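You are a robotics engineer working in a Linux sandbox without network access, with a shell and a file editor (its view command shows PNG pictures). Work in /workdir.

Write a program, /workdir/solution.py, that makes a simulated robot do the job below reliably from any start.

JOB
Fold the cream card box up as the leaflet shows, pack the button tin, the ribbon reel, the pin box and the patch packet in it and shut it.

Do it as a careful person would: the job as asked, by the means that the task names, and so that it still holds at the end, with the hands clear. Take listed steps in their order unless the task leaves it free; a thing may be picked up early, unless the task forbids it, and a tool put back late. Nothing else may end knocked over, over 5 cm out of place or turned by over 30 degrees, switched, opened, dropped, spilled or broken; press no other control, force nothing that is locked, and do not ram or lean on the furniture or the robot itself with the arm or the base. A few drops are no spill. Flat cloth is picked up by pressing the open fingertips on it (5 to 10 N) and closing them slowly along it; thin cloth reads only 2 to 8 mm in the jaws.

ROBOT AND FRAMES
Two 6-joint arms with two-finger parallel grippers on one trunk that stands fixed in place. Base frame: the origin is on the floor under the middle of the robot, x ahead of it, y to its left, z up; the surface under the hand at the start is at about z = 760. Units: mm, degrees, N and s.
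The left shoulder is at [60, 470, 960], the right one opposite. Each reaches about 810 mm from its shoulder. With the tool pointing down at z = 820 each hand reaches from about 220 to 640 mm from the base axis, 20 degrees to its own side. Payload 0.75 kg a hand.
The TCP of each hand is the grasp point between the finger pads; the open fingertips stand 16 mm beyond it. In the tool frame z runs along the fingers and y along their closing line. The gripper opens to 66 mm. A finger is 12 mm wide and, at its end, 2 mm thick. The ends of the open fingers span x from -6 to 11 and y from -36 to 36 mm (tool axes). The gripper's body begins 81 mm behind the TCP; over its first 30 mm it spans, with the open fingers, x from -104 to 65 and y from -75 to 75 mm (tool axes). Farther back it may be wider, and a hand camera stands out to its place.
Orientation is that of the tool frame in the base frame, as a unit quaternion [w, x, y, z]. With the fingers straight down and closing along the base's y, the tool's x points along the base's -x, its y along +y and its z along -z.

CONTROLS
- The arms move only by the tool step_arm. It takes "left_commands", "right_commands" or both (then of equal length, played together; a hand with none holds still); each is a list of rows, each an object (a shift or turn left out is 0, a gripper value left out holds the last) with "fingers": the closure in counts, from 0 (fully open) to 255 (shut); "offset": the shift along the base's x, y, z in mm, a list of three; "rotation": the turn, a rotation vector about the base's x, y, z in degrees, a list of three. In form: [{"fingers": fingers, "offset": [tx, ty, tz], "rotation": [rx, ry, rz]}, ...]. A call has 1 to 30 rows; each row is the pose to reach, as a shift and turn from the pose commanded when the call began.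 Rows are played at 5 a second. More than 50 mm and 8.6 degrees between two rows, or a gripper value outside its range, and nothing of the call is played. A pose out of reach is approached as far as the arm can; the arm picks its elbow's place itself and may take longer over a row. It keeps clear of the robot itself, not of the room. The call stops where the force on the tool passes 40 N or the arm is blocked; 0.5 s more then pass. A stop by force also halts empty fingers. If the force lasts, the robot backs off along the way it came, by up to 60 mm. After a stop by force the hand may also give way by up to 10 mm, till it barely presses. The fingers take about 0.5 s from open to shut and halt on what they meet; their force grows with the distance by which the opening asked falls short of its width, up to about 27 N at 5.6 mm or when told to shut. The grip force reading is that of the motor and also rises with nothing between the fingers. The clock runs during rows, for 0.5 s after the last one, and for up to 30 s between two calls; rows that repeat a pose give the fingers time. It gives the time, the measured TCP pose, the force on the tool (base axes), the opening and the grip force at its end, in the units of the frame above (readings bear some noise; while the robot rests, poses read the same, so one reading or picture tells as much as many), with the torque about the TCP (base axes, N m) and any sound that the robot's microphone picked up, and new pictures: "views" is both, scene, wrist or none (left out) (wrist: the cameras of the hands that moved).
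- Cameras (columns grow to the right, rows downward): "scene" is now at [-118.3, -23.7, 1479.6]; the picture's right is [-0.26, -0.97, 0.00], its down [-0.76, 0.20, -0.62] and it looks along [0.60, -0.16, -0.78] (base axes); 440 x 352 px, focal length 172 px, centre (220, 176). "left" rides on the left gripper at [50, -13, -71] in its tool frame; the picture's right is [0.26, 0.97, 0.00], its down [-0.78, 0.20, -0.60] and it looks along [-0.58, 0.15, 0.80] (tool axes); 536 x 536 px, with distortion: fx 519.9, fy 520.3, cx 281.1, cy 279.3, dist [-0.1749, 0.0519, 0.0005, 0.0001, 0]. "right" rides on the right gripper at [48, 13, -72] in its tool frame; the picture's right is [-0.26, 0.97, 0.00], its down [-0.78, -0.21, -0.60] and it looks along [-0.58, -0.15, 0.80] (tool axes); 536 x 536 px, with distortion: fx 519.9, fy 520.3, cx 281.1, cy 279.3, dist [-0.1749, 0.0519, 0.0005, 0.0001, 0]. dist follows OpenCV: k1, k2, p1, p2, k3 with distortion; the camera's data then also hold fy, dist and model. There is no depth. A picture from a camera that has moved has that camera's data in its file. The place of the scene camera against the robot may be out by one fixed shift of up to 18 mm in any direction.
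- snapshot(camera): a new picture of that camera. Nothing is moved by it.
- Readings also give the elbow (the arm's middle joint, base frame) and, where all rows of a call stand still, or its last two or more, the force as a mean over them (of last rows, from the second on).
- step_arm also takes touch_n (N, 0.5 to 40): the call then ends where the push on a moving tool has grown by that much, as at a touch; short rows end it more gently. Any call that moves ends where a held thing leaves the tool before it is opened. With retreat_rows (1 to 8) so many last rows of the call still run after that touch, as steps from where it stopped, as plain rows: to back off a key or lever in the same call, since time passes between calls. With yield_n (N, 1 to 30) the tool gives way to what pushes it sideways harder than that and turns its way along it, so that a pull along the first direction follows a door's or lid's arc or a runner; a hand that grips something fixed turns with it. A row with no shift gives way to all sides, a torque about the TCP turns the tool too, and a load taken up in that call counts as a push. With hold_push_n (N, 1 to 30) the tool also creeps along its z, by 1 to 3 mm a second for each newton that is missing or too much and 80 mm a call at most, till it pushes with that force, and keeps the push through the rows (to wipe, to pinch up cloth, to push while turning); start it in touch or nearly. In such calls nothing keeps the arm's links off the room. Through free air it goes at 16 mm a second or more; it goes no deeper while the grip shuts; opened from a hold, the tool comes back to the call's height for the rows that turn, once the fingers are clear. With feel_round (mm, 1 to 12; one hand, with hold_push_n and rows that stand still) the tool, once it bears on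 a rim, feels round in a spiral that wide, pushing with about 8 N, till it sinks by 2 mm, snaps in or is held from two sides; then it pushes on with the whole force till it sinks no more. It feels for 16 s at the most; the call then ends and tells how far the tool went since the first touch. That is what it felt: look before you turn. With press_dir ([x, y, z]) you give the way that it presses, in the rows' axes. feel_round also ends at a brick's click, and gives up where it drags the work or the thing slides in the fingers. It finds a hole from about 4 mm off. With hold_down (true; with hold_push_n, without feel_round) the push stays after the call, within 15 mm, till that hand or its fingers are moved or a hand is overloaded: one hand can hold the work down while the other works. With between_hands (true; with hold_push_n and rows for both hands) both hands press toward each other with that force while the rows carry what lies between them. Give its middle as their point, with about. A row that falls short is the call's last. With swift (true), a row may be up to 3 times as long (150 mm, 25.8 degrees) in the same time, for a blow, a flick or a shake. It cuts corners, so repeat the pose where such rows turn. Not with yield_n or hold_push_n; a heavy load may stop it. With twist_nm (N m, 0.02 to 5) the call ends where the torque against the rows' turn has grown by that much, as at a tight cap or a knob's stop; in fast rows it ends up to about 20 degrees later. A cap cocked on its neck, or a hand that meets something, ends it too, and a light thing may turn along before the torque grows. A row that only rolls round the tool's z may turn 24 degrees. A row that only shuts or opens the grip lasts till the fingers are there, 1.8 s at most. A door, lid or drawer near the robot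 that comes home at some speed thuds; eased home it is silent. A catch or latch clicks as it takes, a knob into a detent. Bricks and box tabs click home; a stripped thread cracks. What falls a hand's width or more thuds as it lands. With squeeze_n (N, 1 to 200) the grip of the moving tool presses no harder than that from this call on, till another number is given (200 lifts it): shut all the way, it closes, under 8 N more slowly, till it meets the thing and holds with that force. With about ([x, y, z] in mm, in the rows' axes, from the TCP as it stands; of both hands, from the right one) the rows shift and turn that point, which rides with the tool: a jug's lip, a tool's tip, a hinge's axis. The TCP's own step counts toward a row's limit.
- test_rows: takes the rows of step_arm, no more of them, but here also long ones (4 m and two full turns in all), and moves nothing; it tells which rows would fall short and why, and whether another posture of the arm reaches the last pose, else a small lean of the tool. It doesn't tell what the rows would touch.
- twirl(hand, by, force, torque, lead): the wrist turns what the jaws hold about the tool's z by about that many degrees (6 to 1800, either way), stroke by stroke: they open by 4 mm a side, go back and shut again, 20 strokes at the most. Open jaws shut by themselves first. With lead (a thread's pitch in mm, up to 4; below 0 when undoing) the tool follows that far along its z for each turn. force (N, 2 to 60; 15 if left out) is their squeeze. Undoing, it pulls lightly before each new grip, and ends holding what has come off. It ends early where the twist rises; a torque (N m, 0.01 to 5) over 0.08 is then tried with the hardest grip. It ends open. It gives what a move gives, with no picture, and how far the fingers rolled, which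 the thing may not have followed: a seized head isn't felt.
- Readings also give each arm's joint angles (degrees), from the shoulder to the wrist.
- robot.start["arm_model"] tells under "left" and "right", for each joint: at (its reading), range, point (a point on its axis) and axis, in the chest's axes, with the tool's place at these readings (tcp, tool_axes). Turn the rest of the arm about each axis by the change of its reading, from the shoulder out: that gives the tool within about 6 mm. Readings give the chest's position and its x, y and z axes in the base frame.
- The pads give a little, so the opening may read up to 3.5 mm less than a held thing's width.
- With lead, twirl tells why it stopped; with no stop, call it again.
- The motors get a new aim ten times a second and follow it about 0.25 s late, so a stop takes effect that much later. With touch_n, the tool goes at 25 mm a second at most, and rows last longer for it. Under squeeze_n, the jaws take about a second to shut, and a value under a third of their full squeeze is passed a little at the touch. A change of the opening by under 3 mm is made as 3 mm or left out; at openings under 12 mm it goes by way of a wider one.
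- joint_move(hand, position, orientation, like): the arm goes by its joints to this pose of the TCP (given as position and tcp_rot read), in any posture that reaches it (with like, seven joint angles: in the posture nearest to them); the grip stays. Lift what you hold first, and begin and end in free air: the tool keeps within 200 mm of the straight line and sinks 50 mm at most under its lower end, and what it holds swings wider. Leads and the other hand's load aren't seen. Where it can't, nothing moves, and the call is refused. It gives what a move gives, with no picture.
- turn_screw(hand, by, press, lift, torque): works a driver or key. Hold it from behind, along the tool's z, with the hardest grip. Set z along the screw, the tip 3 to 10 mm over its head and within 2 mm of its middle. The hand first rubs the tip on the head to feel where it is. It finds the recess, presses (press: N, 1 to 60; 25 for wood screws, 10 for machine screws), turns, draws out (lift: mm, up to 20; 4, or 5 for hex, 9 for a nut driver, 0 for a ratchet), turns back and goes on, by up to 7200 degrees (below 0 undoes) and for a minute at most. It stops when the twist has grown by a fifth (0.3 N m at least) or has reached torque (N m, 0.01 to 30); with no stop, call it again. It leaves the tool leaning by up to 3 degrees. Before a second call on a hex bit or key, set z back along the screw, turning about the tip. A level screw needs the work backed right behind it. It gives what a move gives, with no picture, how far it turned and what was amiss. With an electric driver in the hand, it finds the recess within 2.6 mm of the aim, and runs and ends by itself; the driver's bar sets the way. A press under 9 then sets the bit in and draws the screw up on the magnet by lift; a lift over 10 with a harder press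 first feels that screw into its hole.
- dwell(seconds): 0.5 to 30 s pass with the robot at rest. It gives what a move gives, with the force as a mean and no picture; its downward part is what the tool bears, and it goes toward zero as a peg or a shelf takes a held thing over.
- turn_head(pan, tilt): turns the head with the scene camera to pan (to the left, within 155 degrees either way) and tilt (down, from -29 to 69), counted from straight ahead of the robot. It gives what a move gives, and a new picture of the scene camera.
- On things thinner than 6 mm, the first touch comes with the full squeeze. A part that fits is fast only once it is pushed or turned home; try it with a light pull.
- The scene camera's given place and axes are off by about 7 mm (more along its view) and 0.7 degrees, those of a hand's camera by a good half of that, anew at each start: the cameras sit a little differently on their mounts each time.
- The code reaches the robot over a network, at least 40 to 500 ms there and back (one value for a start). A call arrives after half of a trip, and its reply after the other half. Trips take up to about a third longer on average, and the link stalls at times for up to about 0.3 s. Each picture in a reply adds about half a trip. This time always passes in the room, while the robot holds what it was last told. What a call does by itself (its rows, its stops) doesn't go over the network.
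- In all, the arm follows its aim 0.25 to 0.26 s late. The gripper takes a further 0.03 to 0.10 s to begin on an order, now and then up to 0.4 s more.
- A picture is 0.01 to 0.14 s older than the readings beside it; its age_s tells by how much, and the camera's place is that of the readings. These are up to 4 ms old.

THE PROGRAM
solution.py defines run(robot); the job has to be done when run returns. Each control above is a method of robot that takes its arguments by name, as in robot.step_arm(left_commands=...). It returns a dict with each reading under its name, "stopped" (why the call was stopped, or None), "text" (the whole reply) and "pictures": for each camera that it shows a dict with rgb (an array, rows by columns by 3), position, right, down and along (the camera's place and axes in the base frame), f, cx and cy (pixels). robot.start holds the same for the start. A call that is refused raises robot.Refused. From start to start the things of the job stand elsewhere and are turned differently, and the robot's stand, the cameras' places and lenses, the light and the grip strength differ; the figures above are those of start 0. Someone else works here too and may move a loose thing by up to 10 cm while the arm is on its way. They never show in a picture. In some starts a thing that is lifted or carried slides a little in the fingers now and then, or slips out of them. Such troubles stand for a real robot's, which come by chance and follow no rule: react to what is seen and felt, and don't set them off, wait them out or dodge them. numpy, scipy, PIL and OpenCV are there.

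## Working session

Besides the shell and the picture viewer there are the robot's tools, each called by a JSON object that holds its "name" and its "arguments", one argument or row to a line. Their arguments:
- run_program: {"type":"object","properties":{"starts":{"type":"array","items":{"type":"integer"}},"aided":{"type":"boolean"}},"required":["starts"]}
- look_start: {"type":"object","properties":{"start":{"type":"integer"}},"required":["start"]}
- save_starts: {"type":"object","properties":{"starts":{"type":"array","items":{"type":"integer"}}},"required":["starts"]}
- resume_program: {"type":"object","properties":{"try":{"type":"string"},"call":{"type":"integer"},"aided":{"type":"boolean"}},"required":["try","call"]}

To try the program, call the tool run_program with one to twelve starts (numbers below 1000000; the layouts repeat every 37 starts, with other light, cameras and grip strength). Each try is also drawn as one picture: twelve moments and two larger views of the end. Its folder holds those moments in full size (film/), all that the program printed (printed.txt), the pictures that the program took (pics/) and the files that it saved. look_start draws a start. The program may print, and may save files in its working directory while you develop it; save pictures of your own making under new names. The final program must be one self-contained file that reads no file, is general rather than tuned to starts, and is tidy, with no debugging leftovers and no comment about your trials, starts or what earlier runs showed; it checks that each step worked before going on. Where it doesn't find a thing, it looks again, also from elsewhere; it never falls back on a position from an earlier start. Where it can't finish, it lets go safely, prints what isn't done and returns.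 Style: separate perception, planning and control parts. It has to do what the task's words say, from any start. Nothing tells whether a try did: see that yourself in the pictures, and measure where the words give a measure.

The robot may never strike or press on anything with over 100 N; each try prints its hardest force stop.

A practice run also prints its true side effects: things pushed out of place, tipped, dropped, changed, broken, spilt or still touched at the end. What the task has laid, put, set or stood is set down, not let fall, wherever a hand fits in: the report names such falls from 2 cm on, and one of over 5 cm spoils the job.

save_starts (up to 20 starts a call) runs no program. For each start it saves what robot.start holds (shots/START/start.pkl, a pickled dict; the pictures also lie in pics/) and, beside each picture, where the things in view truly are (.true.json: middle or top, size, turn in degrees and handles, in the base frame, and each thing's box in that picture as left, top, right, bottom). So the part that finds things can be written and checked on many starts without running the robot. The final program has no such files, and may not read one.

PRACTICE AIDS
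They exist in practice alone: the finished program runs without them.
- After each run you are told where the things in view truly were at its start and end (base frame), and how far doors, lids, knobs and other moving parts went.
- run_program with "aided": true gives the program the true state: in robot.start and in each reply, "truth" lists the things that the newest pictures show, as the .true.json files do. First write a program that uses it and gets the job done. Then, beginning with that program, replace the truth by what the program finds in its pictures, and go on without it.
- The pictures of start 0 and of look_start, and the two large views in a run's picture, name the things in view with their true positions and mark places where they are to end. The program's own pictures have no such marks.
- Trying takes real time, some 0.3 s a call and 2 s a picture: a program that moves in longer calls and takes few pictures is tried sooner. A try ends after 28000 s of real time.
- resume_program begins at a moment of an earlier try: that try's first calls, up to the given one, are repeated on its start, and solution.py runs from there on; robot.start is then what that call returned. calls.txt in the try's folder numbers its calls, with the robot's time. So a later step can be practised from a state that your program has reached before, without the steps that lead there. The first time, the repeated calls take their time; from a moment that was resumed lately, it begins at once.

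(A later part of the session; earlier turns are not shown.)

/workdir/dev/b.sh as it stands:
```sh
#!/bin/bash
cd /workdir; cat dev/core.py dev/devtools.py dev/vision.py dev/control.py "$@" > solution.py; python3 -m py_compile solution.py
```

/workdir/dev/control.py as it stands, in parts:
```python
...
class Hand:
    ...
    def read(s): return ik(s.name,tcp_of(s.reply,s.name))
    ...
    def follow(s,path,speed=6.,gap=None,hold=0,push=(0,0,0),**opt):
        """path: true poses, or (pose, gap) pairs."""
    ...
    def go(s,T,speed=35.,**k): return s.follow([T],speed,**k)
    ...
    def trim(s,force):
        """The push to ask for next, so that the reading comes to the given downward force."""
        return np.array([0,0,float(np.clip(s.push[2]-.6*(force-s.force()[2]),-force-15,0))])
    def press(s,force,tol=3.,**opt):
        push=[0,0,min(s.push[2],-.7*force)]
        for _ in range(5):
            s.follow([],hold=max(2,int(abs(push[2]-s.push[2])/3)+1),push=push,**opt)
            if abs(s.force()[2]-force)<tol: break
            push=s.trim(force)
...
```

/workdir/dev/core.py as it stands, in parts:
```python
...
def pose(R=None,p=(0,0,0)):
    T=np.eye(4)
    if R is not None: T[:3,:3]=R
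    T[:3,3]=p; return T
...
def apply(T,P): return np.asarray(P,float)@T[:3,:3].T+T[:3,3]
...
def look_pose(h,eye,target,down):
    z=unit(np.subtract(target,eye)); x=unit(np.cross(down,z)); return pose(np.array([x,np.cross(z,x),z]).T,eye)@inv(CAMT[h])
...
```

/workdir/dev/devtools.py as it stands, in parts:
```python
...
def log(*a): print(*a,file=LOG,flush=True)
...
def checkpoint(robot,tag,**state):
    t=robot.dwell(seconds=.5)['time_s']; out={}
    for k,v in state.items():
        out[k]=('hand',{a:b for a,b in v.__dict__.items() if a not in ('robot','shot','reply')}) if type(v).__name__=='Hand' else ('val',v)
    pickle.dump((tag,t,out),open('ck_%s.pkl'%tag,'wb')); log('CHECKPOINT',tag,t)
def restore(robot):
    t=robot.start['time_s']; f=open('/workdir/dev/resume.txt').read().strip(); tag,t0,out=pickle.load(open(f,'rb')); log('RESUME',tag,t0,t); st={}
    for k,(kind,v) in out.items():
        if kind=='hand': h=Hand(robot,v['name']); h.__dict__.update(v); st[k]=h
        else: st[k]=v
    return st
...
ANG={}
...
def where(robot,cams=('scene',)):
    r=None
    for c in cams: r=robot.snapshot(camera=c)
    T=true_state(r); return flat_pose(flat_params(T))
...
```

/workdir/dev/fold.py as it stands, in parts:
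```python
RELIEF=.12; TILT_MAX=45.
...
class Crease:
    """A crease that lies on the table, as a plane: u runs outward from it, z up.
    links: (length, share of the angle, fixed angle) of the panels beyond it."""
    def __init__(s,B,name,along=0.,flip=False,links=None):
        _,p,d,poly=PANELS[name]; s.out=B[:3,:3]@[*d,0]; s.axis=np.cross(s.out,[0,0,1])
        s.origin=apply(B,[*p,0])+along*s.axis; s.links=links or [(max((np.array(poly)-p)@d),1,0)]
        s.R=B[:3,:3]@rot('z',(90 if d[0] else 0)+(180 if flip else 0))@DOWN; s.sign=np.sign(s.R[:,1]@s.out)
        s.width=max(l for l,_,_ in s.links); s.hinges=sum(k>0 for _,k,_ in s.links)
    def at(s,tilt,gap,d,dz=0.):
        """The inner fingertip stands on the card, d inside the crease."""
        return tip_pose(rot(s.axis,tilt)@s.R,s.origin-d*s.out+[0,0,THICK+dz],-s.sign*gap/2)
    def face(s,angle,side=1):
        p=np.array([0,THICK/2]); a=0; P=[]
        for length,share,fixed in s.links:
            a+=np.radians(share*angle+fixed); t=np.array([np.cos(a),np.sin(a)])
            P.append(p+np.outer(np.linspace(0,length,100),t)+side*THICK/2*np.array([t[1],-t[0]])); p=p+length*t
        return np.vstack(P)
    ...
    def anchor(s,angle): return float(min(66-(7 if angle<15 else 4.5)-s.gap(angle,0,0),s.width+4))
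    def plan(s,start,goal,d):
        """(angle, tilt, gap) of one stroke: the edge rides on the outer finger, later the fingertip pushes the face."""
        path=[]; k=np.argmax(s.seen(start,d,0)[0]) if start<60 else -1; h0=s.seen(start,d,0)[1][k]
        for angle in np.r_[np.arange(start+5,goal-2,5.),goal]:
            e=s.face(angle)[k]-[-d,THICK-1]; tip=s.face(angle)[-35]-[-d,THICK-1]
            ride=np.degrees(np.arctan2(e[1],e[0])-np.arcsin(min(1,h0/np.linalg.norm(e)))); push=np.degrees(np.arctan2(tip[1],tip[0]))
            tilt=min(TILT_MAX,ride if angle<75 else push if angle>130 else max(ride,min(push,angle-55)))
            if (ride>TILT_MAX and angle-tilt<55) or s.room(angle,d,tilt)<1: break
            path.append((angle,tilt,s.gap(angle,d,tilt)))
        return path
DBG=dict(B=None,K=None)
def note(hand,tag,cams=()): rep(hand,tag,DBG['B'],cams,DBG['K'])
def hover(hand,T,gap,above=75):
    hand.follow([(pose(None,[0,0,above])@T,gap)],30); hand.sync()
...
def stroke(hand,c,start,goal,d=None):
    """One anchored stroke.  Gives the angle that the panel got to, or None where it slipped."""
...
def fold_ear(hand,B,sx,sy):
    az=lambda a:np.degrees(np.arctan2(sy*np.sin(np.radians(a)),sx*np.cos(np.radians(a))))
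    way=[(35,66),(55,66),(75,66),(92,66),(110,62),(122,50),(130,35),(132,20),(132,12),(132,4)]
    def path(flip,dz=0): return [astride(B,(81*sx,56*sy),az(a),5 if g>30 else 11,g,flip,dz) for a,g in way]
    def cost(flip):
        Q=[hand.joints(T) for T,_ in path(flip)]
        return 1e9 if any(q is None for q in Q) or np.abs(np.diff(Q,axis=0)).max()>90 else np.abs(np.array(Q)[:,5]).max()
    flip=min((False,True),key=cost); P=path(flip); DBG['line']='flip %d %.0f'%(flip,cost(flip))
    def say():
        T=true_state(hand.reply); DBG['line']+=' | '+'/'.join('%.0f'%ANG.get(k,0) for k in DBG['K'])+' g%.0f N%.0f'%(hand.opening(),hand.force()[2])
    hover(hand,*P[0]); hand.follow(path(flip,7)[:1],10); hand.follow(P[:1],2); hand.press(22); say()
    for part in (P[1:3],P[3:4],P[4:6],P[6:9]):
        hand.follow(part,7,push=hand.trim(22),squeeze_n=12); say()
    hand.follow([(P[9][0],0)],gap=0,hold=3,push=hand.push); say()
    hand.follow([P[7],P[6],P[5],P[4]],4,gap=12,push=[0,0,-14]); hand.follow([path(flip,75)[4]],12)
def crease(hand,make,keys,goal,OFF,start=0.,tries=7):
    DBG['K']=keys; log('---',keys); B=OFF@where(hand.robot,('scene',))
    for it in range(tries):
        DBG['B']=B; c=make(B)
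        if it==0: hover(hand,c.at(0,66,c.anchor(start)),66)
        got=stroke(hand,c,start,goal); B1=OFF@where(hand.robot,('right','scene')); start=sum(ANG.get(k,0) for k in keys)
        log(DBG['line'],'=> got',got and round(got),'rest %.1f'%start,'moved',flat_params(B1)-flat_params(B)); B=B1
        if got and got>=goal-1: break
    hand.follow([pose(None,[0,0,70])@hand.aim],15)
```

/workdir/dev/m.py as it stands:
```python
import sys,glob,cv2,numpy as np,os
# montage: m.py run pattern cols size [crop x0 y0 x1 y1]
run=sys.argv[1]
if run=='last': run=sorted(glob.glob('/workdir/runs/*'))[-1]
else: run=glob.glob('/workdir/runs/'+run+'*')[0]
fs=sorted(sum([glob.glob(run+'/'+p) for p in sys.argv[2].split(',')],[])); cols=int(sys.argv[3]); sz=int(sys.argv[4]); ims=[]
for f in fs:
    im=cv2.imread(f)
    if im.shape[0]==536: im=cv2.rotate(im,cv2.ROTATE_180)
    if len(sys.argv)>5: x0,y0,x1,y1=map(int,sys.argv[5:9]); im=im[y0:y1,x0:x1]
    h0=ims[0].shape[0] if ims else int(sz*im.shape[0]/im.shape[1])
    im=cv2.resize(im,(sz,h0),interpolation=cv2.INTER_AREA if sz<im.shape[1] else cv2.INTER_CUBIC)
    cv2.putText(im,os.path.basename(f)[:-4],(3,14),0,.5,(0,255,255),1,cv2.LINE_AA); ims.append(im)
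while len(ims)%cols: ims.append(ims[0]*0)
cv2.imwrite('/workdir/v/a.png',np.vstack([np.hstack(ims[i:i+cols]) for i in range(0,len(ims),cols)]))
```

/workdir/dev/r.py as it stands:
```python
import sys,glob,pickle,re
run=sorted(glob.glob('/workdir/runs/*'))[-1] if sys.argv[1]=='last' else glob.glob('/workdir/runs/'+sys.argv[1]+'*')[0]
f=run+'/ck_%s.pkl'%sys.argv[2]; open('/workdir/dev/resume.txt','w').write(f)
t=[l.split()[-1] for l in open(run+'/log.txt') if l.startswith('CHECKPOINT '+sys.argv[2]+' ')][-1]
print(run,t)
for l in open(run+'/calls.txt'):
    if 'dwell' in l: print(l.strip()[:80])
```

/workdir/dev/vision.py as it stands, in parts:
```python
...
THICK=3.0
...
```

```bash
cd /workdir; python3 - <<'E'
s=open('dev/fold.py').read()
s=s.replace("way=[(35,66),(55,66),(75,66),(92,66),(110,62),(122,50),(130,35),(132,20),(132,12),(132,4)]","way=[(35,66),(55,66),(75,66),(92,66),(106,61),(114,49),(116,35),(115,21),(113,12),(113,4)]").replace("5 if g>30 else 11","5 if g>30 else 9")
s=s.replace("def __init__(s,B,name,along=0.,flip=False,links=None):","def __init__(s,B,name,along=0.,flip=False,links=None,top=45.):").replace("s.width=max(l for","s.top=top; s.width=max(l for").replace("min(TILT_MAX,","min(s.top,").replace("(ride>TILT_MAX and angle-tilt<55)","(ride>s.top and angle-tilt<52)")
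s=s.replace("if it==0: hover(hand,c.at(0,66,c.anchor(start)),66)","if it==0:\n            hover(hand,c.at(0,66,c.anchor(start)-wide),66)\n            if wide: hand.follow([c.at(0,66,c.anchor(start)-wide,8)],10)").replace("start=0.,tries=7)","start=0.,tries=7,wide=0,d0=None)").replace("got=stroke(hand,c,start,goal);","got=stroke(hand,c,start,goal,d0 if start<8 else None);")
s+='''
def tuck_front(hand,B,wall,hem):
    c=Crease(B,'front'); DBG['line']=''
    def pose_at(h1,total,tilt,slack,drift):
        c.links=[(51.1,0,h1),(6.7,0,total/2),(49.1,0,total/2)]; P=c.face(0); u,z=P[-18]; a=np.radians(tilt)
        q=(P-[u,z])@[np.cos(a),np.sin(a)]; h=(P-[u,z])@[-np.sin(a),np.cos(a)]
        gap=float(np.clip(max((q-RELIEF*h)[h>-12])+slack,4,62))
        return c.at(tilt,gap,drift-u,z-THICK),gap
    T,g=pose_at(wall,hem,0,30,0); hover(hand,T,g,40); hand.follow([(pose(None,[0,0,3])@T,g)],8)
    D0=wall+hem
    for D,tilt,slack in ((150,0,30),(170,0,20),(185,0,10),(200,0,3),(215,2,0),(230,5,0),(245,8,0),(258,10,0),(270,10,-1)):
        h1=np.interp(D,[D0,195,235,270],[wall,80,88,90])
        hand.follow([pose_at(h1,D-h1,tilt,slack,np.interp(D,[D0,185],[0,-12]))],4,squeeze_n=25)
        note(hand,'D%d'%D,('left',) if D in (170,200,230,270) else ())
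        if 'click' in hand.reply['text']: log('CLICK')
    hand.follow([],gap=0,hold=5); note(hand,'shut'); log(hand.reply['text'][:300])
    hand.follow([],gap=40,hold=3); hand.follow([pose(None,[0,0,80])@hand.aim],10); note(hand,'up',('left','right'))
'''
open('dev/fold.py','w').write(s)
E
cat > dev/e11.py <<'E'
def run(robot):
    st=restore(robot); R,L,OFF=st['R'],st['L'],st['OFF']; B=OFF@where(robot,('left','scene'))
    L.go(look_pose('left',apply(B,[-230,230,110]),apply(B,[0,95,35]),[0,0,1]))
    crease(R,lambda B:Crease(B,'top',links=[(6.7,.5,0),(49.1,.5,0)],top=50),['top','inner'],160,OFF); note(R,'hem',('left',))
    checkpoint(robot,'hem',R=R,L=L,OFF=OFF); s=ANG['top']+ANG['inner']
    crease(R,lambda B:Crease(B,'front',links=[(51.1,1,0),(6.7,0,s/2),(3,0,s/2)],top=50),['front'],100,OFF,wide=16,d0=5.5,tries=4); DBG['K']=None; note(R,'wall',('left',))
    checkpoint(robot,'wall',R=R,L=L,OFF=OFF)
E
python3 dev/r.py last ears; dev/b.sh dev/fold.py dev/e11.py
```

```text
/workdir/runs/028_start19 252.0
92 145.7 s dwell
152 252.0 s dwell
```

{"name": "resume_program", "arguments": {
  "try": "028_start19",
  "call": 152,
  "aided": true
}}

```text
start 19: the program ran to its end; ended at 404 s after 101 calls; force stops 0; side effects: none; picture: runs/029_start19/film.png
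truly, at the start (base frame, mm): cream card box middle [395.0, -300.0, 761.0], turned 180.0 degrees; button tin middle [425.0, 136.0, 774.0], turned -106.0 degrees; cream card box inside top [395.0, -302.0, 763.0], turned 180.0 degrees; ribbon reel middle [319.0, 77.0, 774.0], turned -106.0 degrees; pin box middle [402.0, 53.0, 773.0], turned -106.0 degrees; patch packet middle [342.0, 160.0, 774.0], turned -106.0 degrees; cream card box left side middle [517.0, -300.0, 761.0], turned to -0.0 degrees (shut 90.0, open 0.0); cream card box front wall middle [395.0, -183.0, 761.0], turned to -0.0 degrees (shut 90.0, open 0.0); cream card box back wall middle [395.0, -418.0, 761.0], turned to -0.0 degrees (shut 90.0, open 0.0); cream card box left front ear middle [517.0, -183.0, 761.0], turned to -0.0 degrees (shut 90.0, open 0.0); cream card box wall top middle [395.0, -154.0, 761.0], turned to 0.0 degrees (shut 90.0, open 0.0); cream card box left back ear middle [517.0, -417.0, 761.0], turned to 0.0 degrees (shut 90.0, open 0.0); cream card box right side middle [273.0, -300.0, 761.0], turned to 0.0 degrees (shut 90.0, open 0.0); leaflet middle [673.0, -370.0, 893.0], turned -97.0 degrees; cream card box inner wall middle [395.0, -126.0, 761.0], turned to 0.0 degrees (shut 90.0, open 0.0); wooden tray middle [372.0, 107.0, 766.0], turned -106.0 degrees
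truly, at the end (base frame, mm): cream card box middle [364.0, -324.0, 762.0], turned -178.0 degrees; button tin middle [425.0, 136.0, 774.0], turned -106.0 degrees; cream card box inside top [364.0, -326.0, 763.0], turned -178.0 degrees; ribbon reel middle [319.0, 77.0, 774.0], turned -106.0 degrees; pin box middle [402.0, 53.0, 773.0], turned -106.0 degrees; patch packet middle [342.0, 160.0, 774.0], turned -106.0 degrees; cream card box inner wall middle [358.0, -194.0, 820.0], turned to 63.9 degrees (shut 90.0, open 0.0); cream card box wall top middle [358.0, -189.0, 794.0], turned to 9.0 degrees (shut 90.0, open 0.0); cream card box front wall middle [359.0, -212.0, 777.0], turned to 35.9 degrees (shut 90.0, open 0.0); cream card box left front ear middle [441.0, -224.0, 796.0], turned to 72.5 degrees (shut 90.0, open 0.0); cream card box right front ear middle [280.0, -232.0, 796.0], turned to 76.0 degrees (shut 90.0, open 0.0); cream card box left side middle [471.0, -320.0, 785.0], turned to 65.8 degrees (shut 90.0, open 0.0); cream card box right side middle [258.0, -328.0, 785.0], turned to 67.5 degrees (shut 90.0, open 0.0); cream card box left back ear middle [449.0, -415.0, 796.0], turned to 76.4 degrees (shut 90.0, open 0.0); cream card box right back ear middle [287.0, -422.0, 796.0], turned to 75.5 degrees (shut 90.0, open 0.0); cream card box back wall middle [369.0, -441.0, 762.0], turned to -0.0 degrees (shut 90.0, open 0.0)
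truly, parts that move: cream card box left side turns from 90 (shut) to 0 (open) degrees: -0 at the start, -0 to 86.7 on the way, 65.8 at the end; cream card box front wall turns from 90 (shut) to 0 (open) degrees: -0 at the start, -0.6 to 97 on the way, 35.9 at the end; cream card box back wall turns from 90 (shut) to 0 (open) degrees: -0 at the start, -0 to -0 on the way, -0 at the end; cream card box left front ear turns from 90 (shut) to 0 (open) degrees: -0 at the start, -0.1 to 141.8 on the way, 72.5 at the end; cream card box wall top turns from 90 (shut) to 0 (open) degrees: 0 at the start, 0 to 22.5 on the way, 9 at the end; cream card box left back ear turns from 90 (shut) to 0 (open) degrees: 0 at the start, -0.1 to 144.6 on the way, 76.4 at the end; cream card box right side turns from 90 (shut) to 0 (open) degrees: 0 at the start, 0 to 92.7 on the way, 67.5 at the end; cream card box inner wall turns from 90 (shut) to 0 (open) degrees: 0 at the start, 0 to 135.5 on the way, 63.9 at the end
```

```bash
cd /workdir; cut -c1-260 $(ls -d runs/* | tail -1)/log.txt;  python3 dev/m.py last 'd*_left.jpg' 2 536
```

```text
RESUME ears 252.0 252.0
--- ['top', 'inner']
d3 | 0 g-2.2 N23 P+3 | 13 g-0.7 N19 P+5 | 33 g-1.1 N26 P+3 | 52 g-3.3 N20 P+6 => got None rest 15.7 moved [-2.3 -2.7  0.2]
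STOP stopped in row 8 (right hand): the held thing left the tool;
d9 | 16 g+2.2 N22 P+1 | 36 g-0.4 N22 P-1 | 56 g-1.6 N25 P-4 | 73 g-4.5 N12 P+4 => got None rest 32.0 moved [-1.5 -3.6  0.3]
d16 | 60 g+0.3 N19 P+3 | 81 g+1.9 N22 P+2 | 105 g-1.8 N23 P+2 | 125 g-2.1 N23 P+5 | 141 g-0.6 N25 P+3 | 154 g-1.2 N26 P+3 => got 160 rest 80.0 moved [-3.2 -1.   0. ]
hem [3.1 129.6 85.9] [2.2 195.5 86.4] F [-0.5 0.2 -2.5] g65.9/0.0 (-7.9 2.3 0.1|-0.1 0.0 0.5) inner=70.6 top=9.4
CHECKPOINT hem 332.2
--- ['front']
sync 0.8999999999999773 [ 3.1 -0.9  3.9]
d6 | 0 g+0.8 N23 P+5 | 12 g-1.9 N24 P+2 | 35 g-2.1 N20 P+4 | 53 g-2.6 N22 P+3 => got 55 rest 22.8 moved [-1.1 -1.5  0.1]
d13 | 23 g+2.8 N22 P+3 | 47 g+0.2 N21 P+2 | 65 g-0.2 N19 P+5 | 82 g+0.6 N26 P+5 => got 88 rest 37.9 moved [-2.1 -3.7  0.2]
d23 | 67 g-0.6 N24 P-1 | 83 g+1.8 N22 P+1 | 97 g-1.6 N18 P+5 => got 100 rest 35.9 moved [-1.7 -8.6  0.9]
wall [-1.0 70.1 79.6] [-1.2 135.8 79.4] F [-0.4 0.2 -2.7] g65.7/0.1 (-6.4 -5.4 0.1|-0.1 0.1 1.4) bear+=76.4 side+=65.8 inner=63.9 top=9.0 front=35.9 bear-=75.5 fear-=76.0 fear+=72.5 side-=67.5
CHECKPOINT wall 404.3
```

View /workdir/v/a.png

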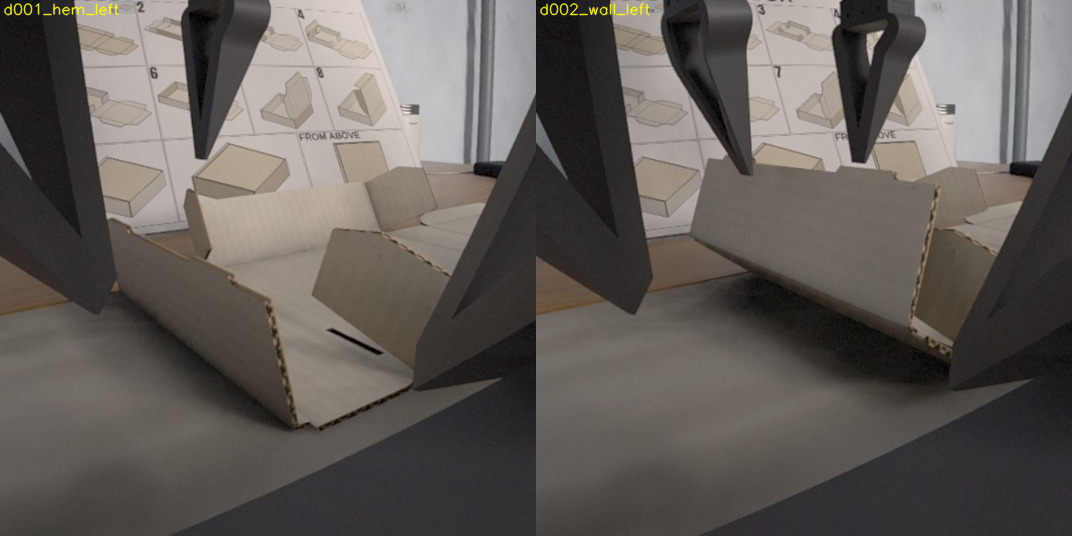

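```bash
cd /workdir; cat > dev/e11.py <<'E'
def run(robot):
    st=restore(robot); R,L,OFF=st['R'],st['L'],st['OFF']; DBG['B']=B=OFF@where(robot,('left','scene')); s=ANG['top']+ANG['inner']
    DBG['K']=['front','top','inner','side+','side-','fear+']
    c=Crease(B,'front',links=[(51.1,1,0),(6.7,0,12),(3,0,65)],top=50); a=ANG['front']; d=c.anchor(a); hand=R
    hover(R,c.at(0,66,d-6),66); R.follow([c.at(0,66,d-6,20),c.at(0,66,d,7)],10); R.follow([c.at(0,66,d)],2); R.press(24); note(R,'push')
    path=c.plan(a,100,d)
    for part in np.array_split(path,4):
        R.follow([(c.at(t,g-1,d),g-1) for a,t,g in part],8,push=R.trim(24),squeeze_n=25); note(R,'a%d'%part[-1][0])
    note(R,'top',('left',))
    for part in np.array_split(path[::-1][:9],3):
        R.follow([(c.at(t,g+1,d),g+1) for a,t,g in part],5,push=[0,0,-14]); note(R,'b%d'%part[-1][0])
    R.follow([(c.at(5,66,d),66)],5,push=[0,0,-10]); note(R,'open',('left',))
    R.follow([c.at(5,66,d,100)],8); note(R,'up',('left',))
    checkpoint(robot,'wall',R=R,L=L,OFF=OFF)
E
python3 dev/r.py last wall; dev/b.sh dev/fold.py dev/e11.py
```

```text
/workdir/runs/029_start19 404.3
92 145.7 s dwell
152 252.0 s dwell
205 332.2 s dwell
253 404.3 s dwell
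```

{"name": "resume_program", "arguments": {
  "try": "029_start19",
  "call": 253,
  "aided": true
}}

```text
start 19: the program ran to its end; ended at 432 s after 20 calls; force stops 0; side effects: none; picture: runs/030_start19/film.png
truly, at the start (base frame, mm): cream card box middle [395.0, -300.0, 761.0], turned 180.0 degrees; button tin middle [425.0, 136.0, 774.0], turned -106.0 degrees; cream card box inside top [395.0, -302.0, 763.0], turned 180.0 degrees; ribbon reel middle [319.0, 77.0, 774.0], turned -106.0 degrees; pin box middle [402.0, 53.0, 773.0], turned -106.0 degrees; patch packet middle [342.0, 160.0, 774.0], turned -106.0 degrees; cream card box left side middle [517.0, -300.0, 761.0], turned to -0.0 degrees (shut 90.0, open 0.0); cream card box front wall middle [395.0, -183.0, 761.0], turned to -0.0 degrees (shut 90.0, open 0.0); cream card box back wall middle [395.0, -418.0, 761.0], turned to -0.0 degrees (shut 90.0, open 0.0); cream card box left front ear middle [517.0, -183.0, 761.0], turned to -0.0 degrees (shut 90.0, open 0.0); cream card box wall top middle [395.0, -154.0, 761.0], turned to 0.0 degrees (shut 90.0, open 0.0); cream card box left back ear middle [517.0, -417.0, 761.0], turned to 0.0 degrees (shut 90.0, open 0.0); cream card box right side middle [273.0, -300.0, 761.0], turned to 0.0 degrees (shut 90.0, open 0.0); leaflet middle [673.0, -370.0, 893.0], turned -97.0 degrees; cream card box inner wall middle [395.0, -126.0, 761.0], turned to 0.0 degrees (shut 90.0, open 0.0); wooden tray middle [372.0, 107.0, 766.0], turned -106.0 degrees
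truly, at the end (base frame, mm): cream card box middle [362.0, -326.0, 762.0], turned -178.0 degrees; button tin middle [425.0, 136.0, 774.0], turned -106.0 degrees; cream card box inside top [362.0, -327.0, 763.0], turned -178.0 degrees; ribbon reel middle [319.0, 77.0, 774.0], turned -106.0 degrees; pin box middle [402.0, 53.0, 773.0], turned -106.0 degrees; patch packet middle [342.0, 160.0, 774.0], turned -106.0 degrees; cream card box inner wall middle [357.0, -208.0, 828.0], turned to 58.0 degrees (shut 90.0, open 0.0); cream card box wall top middle [356.0, -199.0, 803.0], turned to 8.7 degrees (shut 90.0, open 0.0); cream card box front wall middle [357.0, -217.0, 781.0], turned to 48.7 degrees (shut 90.0, open 0.0); cream card box left front ear middle [439.0, -225.0, 796.0], turned to 72.7 degrees (shut 90.0, open 0.0); cream card box right front ear middle [277.0, -234.0, 796.0], turned to 76.1 degrees (shut 90.0, open 0.0); cream card box left side middle [469.0, -321.0, 785.0], turned to 65.9 degrees (shut 90.0, open 0.0); cream card box right side middle [255.0, -330.0, 785.0], turned to 66.8 degrees (shut 90.0, open 0.0); cream card box left back ear middle [447.0, -417.0, 796.0], turned to 76.4 degrees (shut 90.0, open 0.0); cream card box right back ear middle [285.0, -425.0, 796.0], turned to 75.5 degrees (shut 90.0, open 0.0); cream card box back wall middle [367.0, -443.0, 761.0], turned to -0.0 degrees (shut 90.0, open 0.0)
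truly, parts that move: cream card box left side turns from 90 (shut) to 0 (open) degrees: -0 at the start, -0 to 66.1 on the way, 65.9 at the end; cream card box front wall turns from 90 (shut) to 0 (open) degrees: -0 at the start, -0.6 to 102.3 on the way, 48.7 at the end; cream card box back wall turns from 90 (shut) to 0 (open) degrees: -0 at the start, -0 to -0 on the way, -0 at the end; cream card box left front ear turns from 90 (shut) to 0 (open) degrees: -0 at the start, -0 to 129.8 on the way, 72.7 at the end; cream card box wall top turns from 90 (shut) to 0 (open) degrees: 0 at the start, 0 to 22.5 on the way, 8.7 at the end; cream card box left back ear turns from 90 (shut) to 0 (open) degrees: 0 at the start, 0 to 76.7 on the way, 76.4 at the end; cream card box right side turns from 90 (shut) to 0 (open) degrees: 0 at the start, 0 to 67.5 on the way, 66.8 at the end; cream card box inner wall turns from 90 (shut) to 0 (open) degrees: 0 at the start, 0 to 135.5 on the way, 58 at the end
```

```bash
cd /workdir; cut -c1-260 $(ls -d runs/* | tail -1)/log.txt;  python3 dev/m.py last 'd*_left.jpg' 3 450
```

```text
RESUME wall 404.3 404.3
push [0.6 71.6 1.4] [0.3 137.1 1.1] F [1.3 1.7 21.4] g65.5/0.0 (-4.5 3.4 -0.1|-0.0 0.1 0.5) inner=63.9 top=9.0 front=35.9 side+=65.8 side-=67.5
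a55 [0.7 72.1 1.9] [0.2 125.8 15.5] F [2.0 0.9 24.2] g55.4/0.0 (-4.5 3.6 -0.1|0.0 0.1 0.5) inner=63.9 top=9.0 front=59.6 side+=65.7 side-=67.5
a70 [0.8 72.4 2.0] [0.6 119.1 23.7] F [0.9 0.1 26.1] g51.5/0.0 (-4.6 3.5 -0.1|-0.0 0.1 0.5) inner=63.9 top=9.0 front=73.9 side+=65.5 side-=67.3
a85 [0.5 72.7 2.4] [0.4 111.1 29.9] F [0.7 -0.1 21.0] g47.2/0.1 (-4.5 3.5 -0.1|-0.1 0.1 0.5) inner=59.7 top=8.8 front=87.0 side+=65.6 side-=67.3
a100 [0.4 72.9 2.6] [0.5 101.0 31.1] F [2.0 -0.1 22.9] g40.0/0.1 (-4.7 3.5 -0.1|0.0 0.1 0.5) inner=55.9 top=11.1 front=102.3 side+=66.1 side-=67.4
top [0.4 72.9 2.6] [0.5 101.0 31.1] F [2.0 -0.1 22.9] g40.0/0.1 (-4.8 3.6 -0.1|0.1 0.1 0.5) inner=55.9 top=11.0 front=101.8 side+=66.0 side-=67.2 fear+=129.8
b90 [0.0 72.8 2.8] [0.5 108.0 32.0] F [1.2 1.3 14.0] g45.7/0.1 (-4.9 3.3 -0.2|-0.1 0.1 0.3) inner=55.8 top=8.7 front=91.3 side+=65.9 side-=66.8 fear+=105.3
b75 [-0.0 72.7 2.1] [0.3 118.8 27.0] F [1.1 1.0 13.2] g52.4/0.2 (-5.0 3.3 -0.1|-0.0 0.0 0.4) inner=55.8 top=8.7 front=74.9 side+=65.9 side-=66.9 fear+=82.6
b60 [-0.6 72.1 1.9] [-0.5 126.5 19.4] F [0.9 2.0 12.7] g57.1/0.0 (-5.4 2.8 -0.1|0.0 0.1 0.5) inner=55.9 top=8.7 front=60.0 side+=65.9 side-=66.9 fear+=74.9
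open [-1.0 71.2 1.4] [-0.7 136.8 7.2] F [-0.5 -0.4 12.3] g65.9/0.0 (-5.9 2.0 -0.1|0.0 0.1 0.5) inner=57.9 top=8.7 front=48.7 side+=65.9 side-=66.8 fear+=74.9
up [-0.2 73.2 102.8] [-0.2 139.1 108.4] F [1.5 -1.0 -1.5] g66.1/0.1 (-6.6 1.5 0.1|0.0 0.1 0.7) inner=58.0 top=8.7 front=48.7 side+=65.9 side-=66.8 fear+=74.9
CHECKPOINT wall 432.1
```

View /workdir/v/a.png

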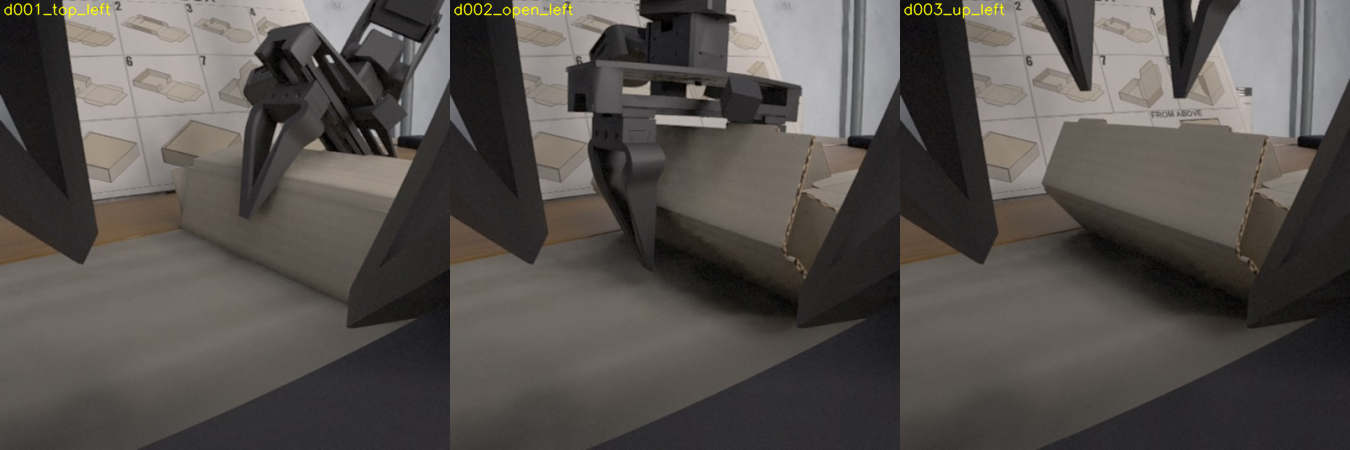

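```bash
cd /workdir && wc -l dev/*.py && cat dev/fold.py
```

```text
   13 dev/an1.py
   16 dev/an2.py
   14 dev/cal1.py
   48 dev/cal2.py
  133 dev/control.py
   49 dev/core.py
   79 dev/devtools.py
   24 dev/e1.py
   12 dev/e10.py
   14 dev/e11.py
   33 dev/e2.py
   32 dev/e3.py
   19 dev/e4.py
   15 dev/e5.py
   14 dev/e6.py
   18 dev/e7.py
   16 dev/e8.py
    4 dev/e9.py
   21 dev/fing.py
  117 dev/fold.py
   66 dev/fold_old.py
   15 dev/hinges.py
   15 dev/m.py
    7 dev/r.py
   16 dev/rect0.py
   35 dev/rect1.py
   17 dev/t1.py
   19 dev/t2.py
    9 dev/t3.py
  130 dev/vision.py
   21 dev/vt.py
 1041 total
RELIEF=.12; TILT_MAX=45.
def rest_after(angle,hinges=1): return max(0,.6*(angle-14*hinges))
class Crease:
    """A crease that lies on the table, as a plane: u runs outward from it, z up.
    links: (length, share of the angle, fixed angle) of the panels beyond it."""
    def __init__(s,B,name,along=0.,flip=False,links=None,top=45.):
        _,p,d,poly=PANELS[name]; s.out=B[:3,:3]@[*d,0]; s.axis=np.cross(s.out,[0,0,1])
        s.origin=apply(B,[*p,0])+along*s.axis; s.links=links or [(max((np.array(poly)-p)@d),1,0)]
        s.R=B[:3,:3]@rot('z',(90 if d[0] else 0)+(180 if flip else 0))@DOWN; s.sign=np.sign(s.R[:,1]@s.out)
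        s.top=top; s.width=max(l for l,_,_ in s.links); s.hinges=sum(k>0 for _,k,_ in s.links)
    def at(s,tilt,gap,d,dz=0.):
        """The inner fingertip stands on the card, d inside the crease."""
        return tip_pose(rot(s.axis,tilt)@s.R,s.origin-d*s.out+[0,0,THICK+dz],-s.sign*gap/2)
    def face(s,angle,side=1):
        p=np.array([0,THICK/2]); a=0; P=[]
        for length,share,fixed in s.links:
            a+=np.radians(share*angle+fixed); t=np.array([np.cos(a),np.sin(a)])
            P.append(p+np.outer(np.linspace(0,length,100),t)+side*THICK/2*np.array([t[1],-t[0]])); p=p+length*t
        return np.vstack(P)
    def seen(s,angle,d,tilt,side=1):
        """The panel's face along the closing line and up the fingers, from the inner fingertip."""
        a=np.radians(tilt); P=s.face(angle,side)-[-d,THICK-1]
        return P@[np.cos(a),np.sin(a)],P@[-np.sin(a),np.cos(a)]
    def gap(s,angle,d,tilt):
        q,h=s.seen(angle,d,tilt); return max((q-RELIEF*h)[h>(-3.5 if angle<90 else 0)],default=0.)
    def room(s,angle,d,tilt):
        q,h=s.seen(angle,d,tilt,-1); return min((q+RELIEF*h)[h>0],default=99.)
    def angle_at(s,gap,d,tilt):
        A=np.arange(tilt+15,181.); return A[np.argmin([abs(s.gap(a,d,tilt)-gap) for a in A])]
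    def anchor(s,angle): return float(min(66-(7 if angle<15 else 4.5)-s.gap(angle,0,0),s.width+4))
    def plan(s,start,goal,d):
        """(angle, tilt, gap) of one stroke: the edge rides on the outer finger, later the fingertip pushes the face."""
        path=[]; k=np.argmax(s.seen(start,d,0)[0]) if start<60 else -1; h0=s.seen(start,d,0)[1][k]
        for angle in np.r_[np.arange(start+5,goal-2,5.),goal]:
            e=s.face(angle)[k]-[-d,THICK-1]; tip=s.face(angle)[-35]-[-d,THICK-1]
            ride=np.degrees(np.arctan2(e[1],e[0])-np.arcsin(min(1,h0/np.linalg.norm(e)))); push=np.degrees(np.arctan2(tip[1],tip[0]))
            tilt=min(s.top,ride if angle<75 else push if angle>130 else max(ride,min(push,angle-55)))
            if (ride>s.top and angle-tilt<52) or s.room(angle,d,tilt)<1: break
            path.append((angle,tilt,s.gap(angle,d,tilt)))
        return path
DBG=dict(B=None,K=None)
def note(hand,tag,cams=()): rep(hand,tag,DBG['B'],cams,DBG['K'])
def hover(hand,T,gap,above=75):
    hand.follow([(pose(None,[0,0,above])@T,gap)],30); hand.sync()
def brief_note(hand,c,g):
    true_state(hand.reply); f=hand.force(); a=sum(ANG.get(k,0) for k in DBG['K'])
    DBG['line']+=' | %.0f g%+.1f N%.0f P%+.0f'%(a,hand.opening()-g,f[2],f@c.out)
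def stroke(hand,c,start,goal,d=None):
    """One anchored stroke.  Gives the angle that the panel got to, or None where it slipped."""
    d=d or c.anchor(start); t0=-2.8 if start<12 else 0; g0=c.gap(start,d,t0); DBG['line']='d%.0f'%d
    hand.follow([(c.at(t0,66,d,7),66)],10); hand.follow([(c.at(t0,66,d),66)],2); hand.press(PAR['N'])
    shift=0; tilt=t0
    if start<32:
        hand.follow([(c.at(t0,g0+2,d),g0+2)],1.5,push=hand.push); hand.follow([(c.at(t0,g0,d),0)],5,gap=0,hold=4,push=hand.push,squeeze_n=PAR['S'])
        shift=float(np.clip(hand.opening()-g0+1,-4,4)); brief_note(hand,c,g0)
    path=c.plan(start,goal,d+shift); reached=None
    if start<12: path=[(start,t,g0+shift) for t in (-2,-.5,1.5)]+path
    for part in np.array_split(path,int(np.ceil(len(path)/5))):
        riding=part[0][0]-part[0][1]<38 and start<32
        way=[(c.at(t,g-1,d),g-(5 if riding else 1)) for a,t,g in part]
        hand.follow(way,6 if riding else 8,gap=way[0][1] if riding else None,push=hand.trim(PAR['N'] if part[-1][0]<140 else 28),squeeze_n=PAR['S'] if riding else 25)
        angle,tilt,g=part[-1]; brief_note(hand,c,g-1)
        if riding and hand.opening()<g-4: reached=None; break
        reached=angle
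    g=hand.opening()
    hand.follow([(c.at(tilt,min(66,g+6),d),min(66,g+6))],2,gap=g,push=[0,0,-14])
    hand.follow([(c.at(min(tilt,25),66,d),66),(c.at(0,66,d),66)],5,push=[0,0,-10])
    hand.follow([(c.at(0,66,d,7),66)],7)
    return reached
PAR=dict(N=24,S=9)
def astride(B,anchor,azimuth,tilt,gap,flip,dz=0.):
    """One fingertip stands on the card at anchor; the other lies gap away toward the azimuth, raised by the tilt."""
    R=B[:3,:3]@rot('z',azimuth)@rot('y',-tilt)@rot('z',90 if flip else -90)@DOWN
    return tip_pose(R,apply(B,[*anchor,THICK+dz]),gap/2 if flip else -gap/2),gap
def fold_ear(hand,B,sx,sy):
    az=lambda a:np.degrees(np.arctan2(sy*np.sin(np.radians(a)),sx*np.cos(np.radians(a))))
    way=[(35,66),(55,66),(75,66),(92,66),(106,61),(114,49),(116,35),(115,21),(113,12),(113,4)]
    def path(flip,dz=0): return [astride(B,(81*sx,56*sy),az(a),5 if g>30 else 9,g,flip,dz) for a,g in way]
    def cost(flip):
        Q=[hand.joints(T) for T,_ in path(flip)]
        return 1e9 if any(q is None for q in Q) or np.abs(np.diff(Q,axis=0)).max()>90 else np.abs(np.array(Q)[:,5]).max()
    flip=min((False,True),key=cost); P=path(flip); DBG['line']='flip %d %.0f'%(flip,cost(flip))
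    def say():
        T=true_state(hand.reply); DBG['line']+=' | '+'/'.join('%.0f'%ANG.get(k,0) for k in DBG['K'])+' g%.0f N%.0f'%(hand.opening(),hand.force()[2])
    hover(hand,*P[0]); hand.follow(path(flip,7)[:1],10); hand.follow(P[:1],2); hand.press(22); say()
    for part in (P[1:3],P[3:4],P[4:6],P[6:9]):
        hand.follow(part,7,push=hand.trim(22),squeeze_n=12); say()
    hand.follow([(P[9][0],0)],gap=0,hold=3,push=hand.push); say()
    hand.follow([P[7],P[6],P[5],P[4]],4,gap=12,push=[0,0,-14]); hand.follow([path(flip,75)[4]],12)
def crease(hand,make,keys,goal,OFF,start=0.,tries=7,wide=0,d0=None):
    DBG['K']=keys; log('---',keys); B=OFF@where(hand.robot,('scene',))
    for it in range(tries):
        DBG['B']=B; c=make(B)
        if it==0:
            hover(hand,c.at(0,66,c.anchor(start)-wide),66)
            if wide: hand.follow([c.at(0,66,c.anchor(start)-wide,8)],10)
        got=stroke(hand,c,start,goal,d0 if start<8 else None); B1=OFF@where(hand.robot,('right','scene')); start=sum(ANG.get(k,0) for k in keys)
        log(DBG['line'],'=> got',got and round(got),'rest %.1f'%start,'moved',flat_params(B1)-flat_params(B)); B=B1
        if got and got>=goal-1: break
    hand.follow([pose(None,[0,0,70])@hand.aim],15)

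def tuck_front(hand,B,wall,hem):
    c=Crease(B,'front'); DBG['line']=''
    def pose_at(h1,total,tilt,slack,drift):
        c.links=[(51.1,0,h1),(6.7,0,total/2),(49.1,0,total/2)]; P=c.face(0); u,z=P[-18]; a=np.radians(tilt)
        q=(P-[u,z])@[np.cos(a),np.sin(a)]; h=(P-[u,z])@[-np.sin(a),np.cos(a)]
        gap=float(np.clip(max((q-RELIEF*h)[h>-12])+slack,4,62))
        return c.at(tilt,gap,drift-u,z-THICK),gap
    T,g=pose_at(wall,hem,0,30,0); hover(hand,T,g,40); hand.follow([(pose(None,[0,0,3])@T,g)],8)
    D0=wall+hem
    for D,tilt,slack in ((150,0,30),(170,0,20),(185,0,10),(200,0,3),(215,2,0),(230,5,0),(245,8,0),(258,10,0),(270,10,-1)):
        h1=np.interp(D,[D0,195,235,270],[wall,80,88,90])
        hand.follow([pose_at(h1,D-h1,tilt,slack,np.interp(D,[D0,185],[0,-12]))],4,squeeze_n=25)
        note(hand,'D%d'%D,('left',) if D in (170,200,230,270) else ())
        if 'click' in hand.reply['text']: log('CLICK')
    hand.follow([],gap=0,hold=5); note(hand,'shut'); log(hand.reply['text'][:300])
    hand.follow([],gap=40,hold=3); hand.follow([pose(None,[0,0,80])@hand.aim],10); note(hand,'up',('left','right'))
```

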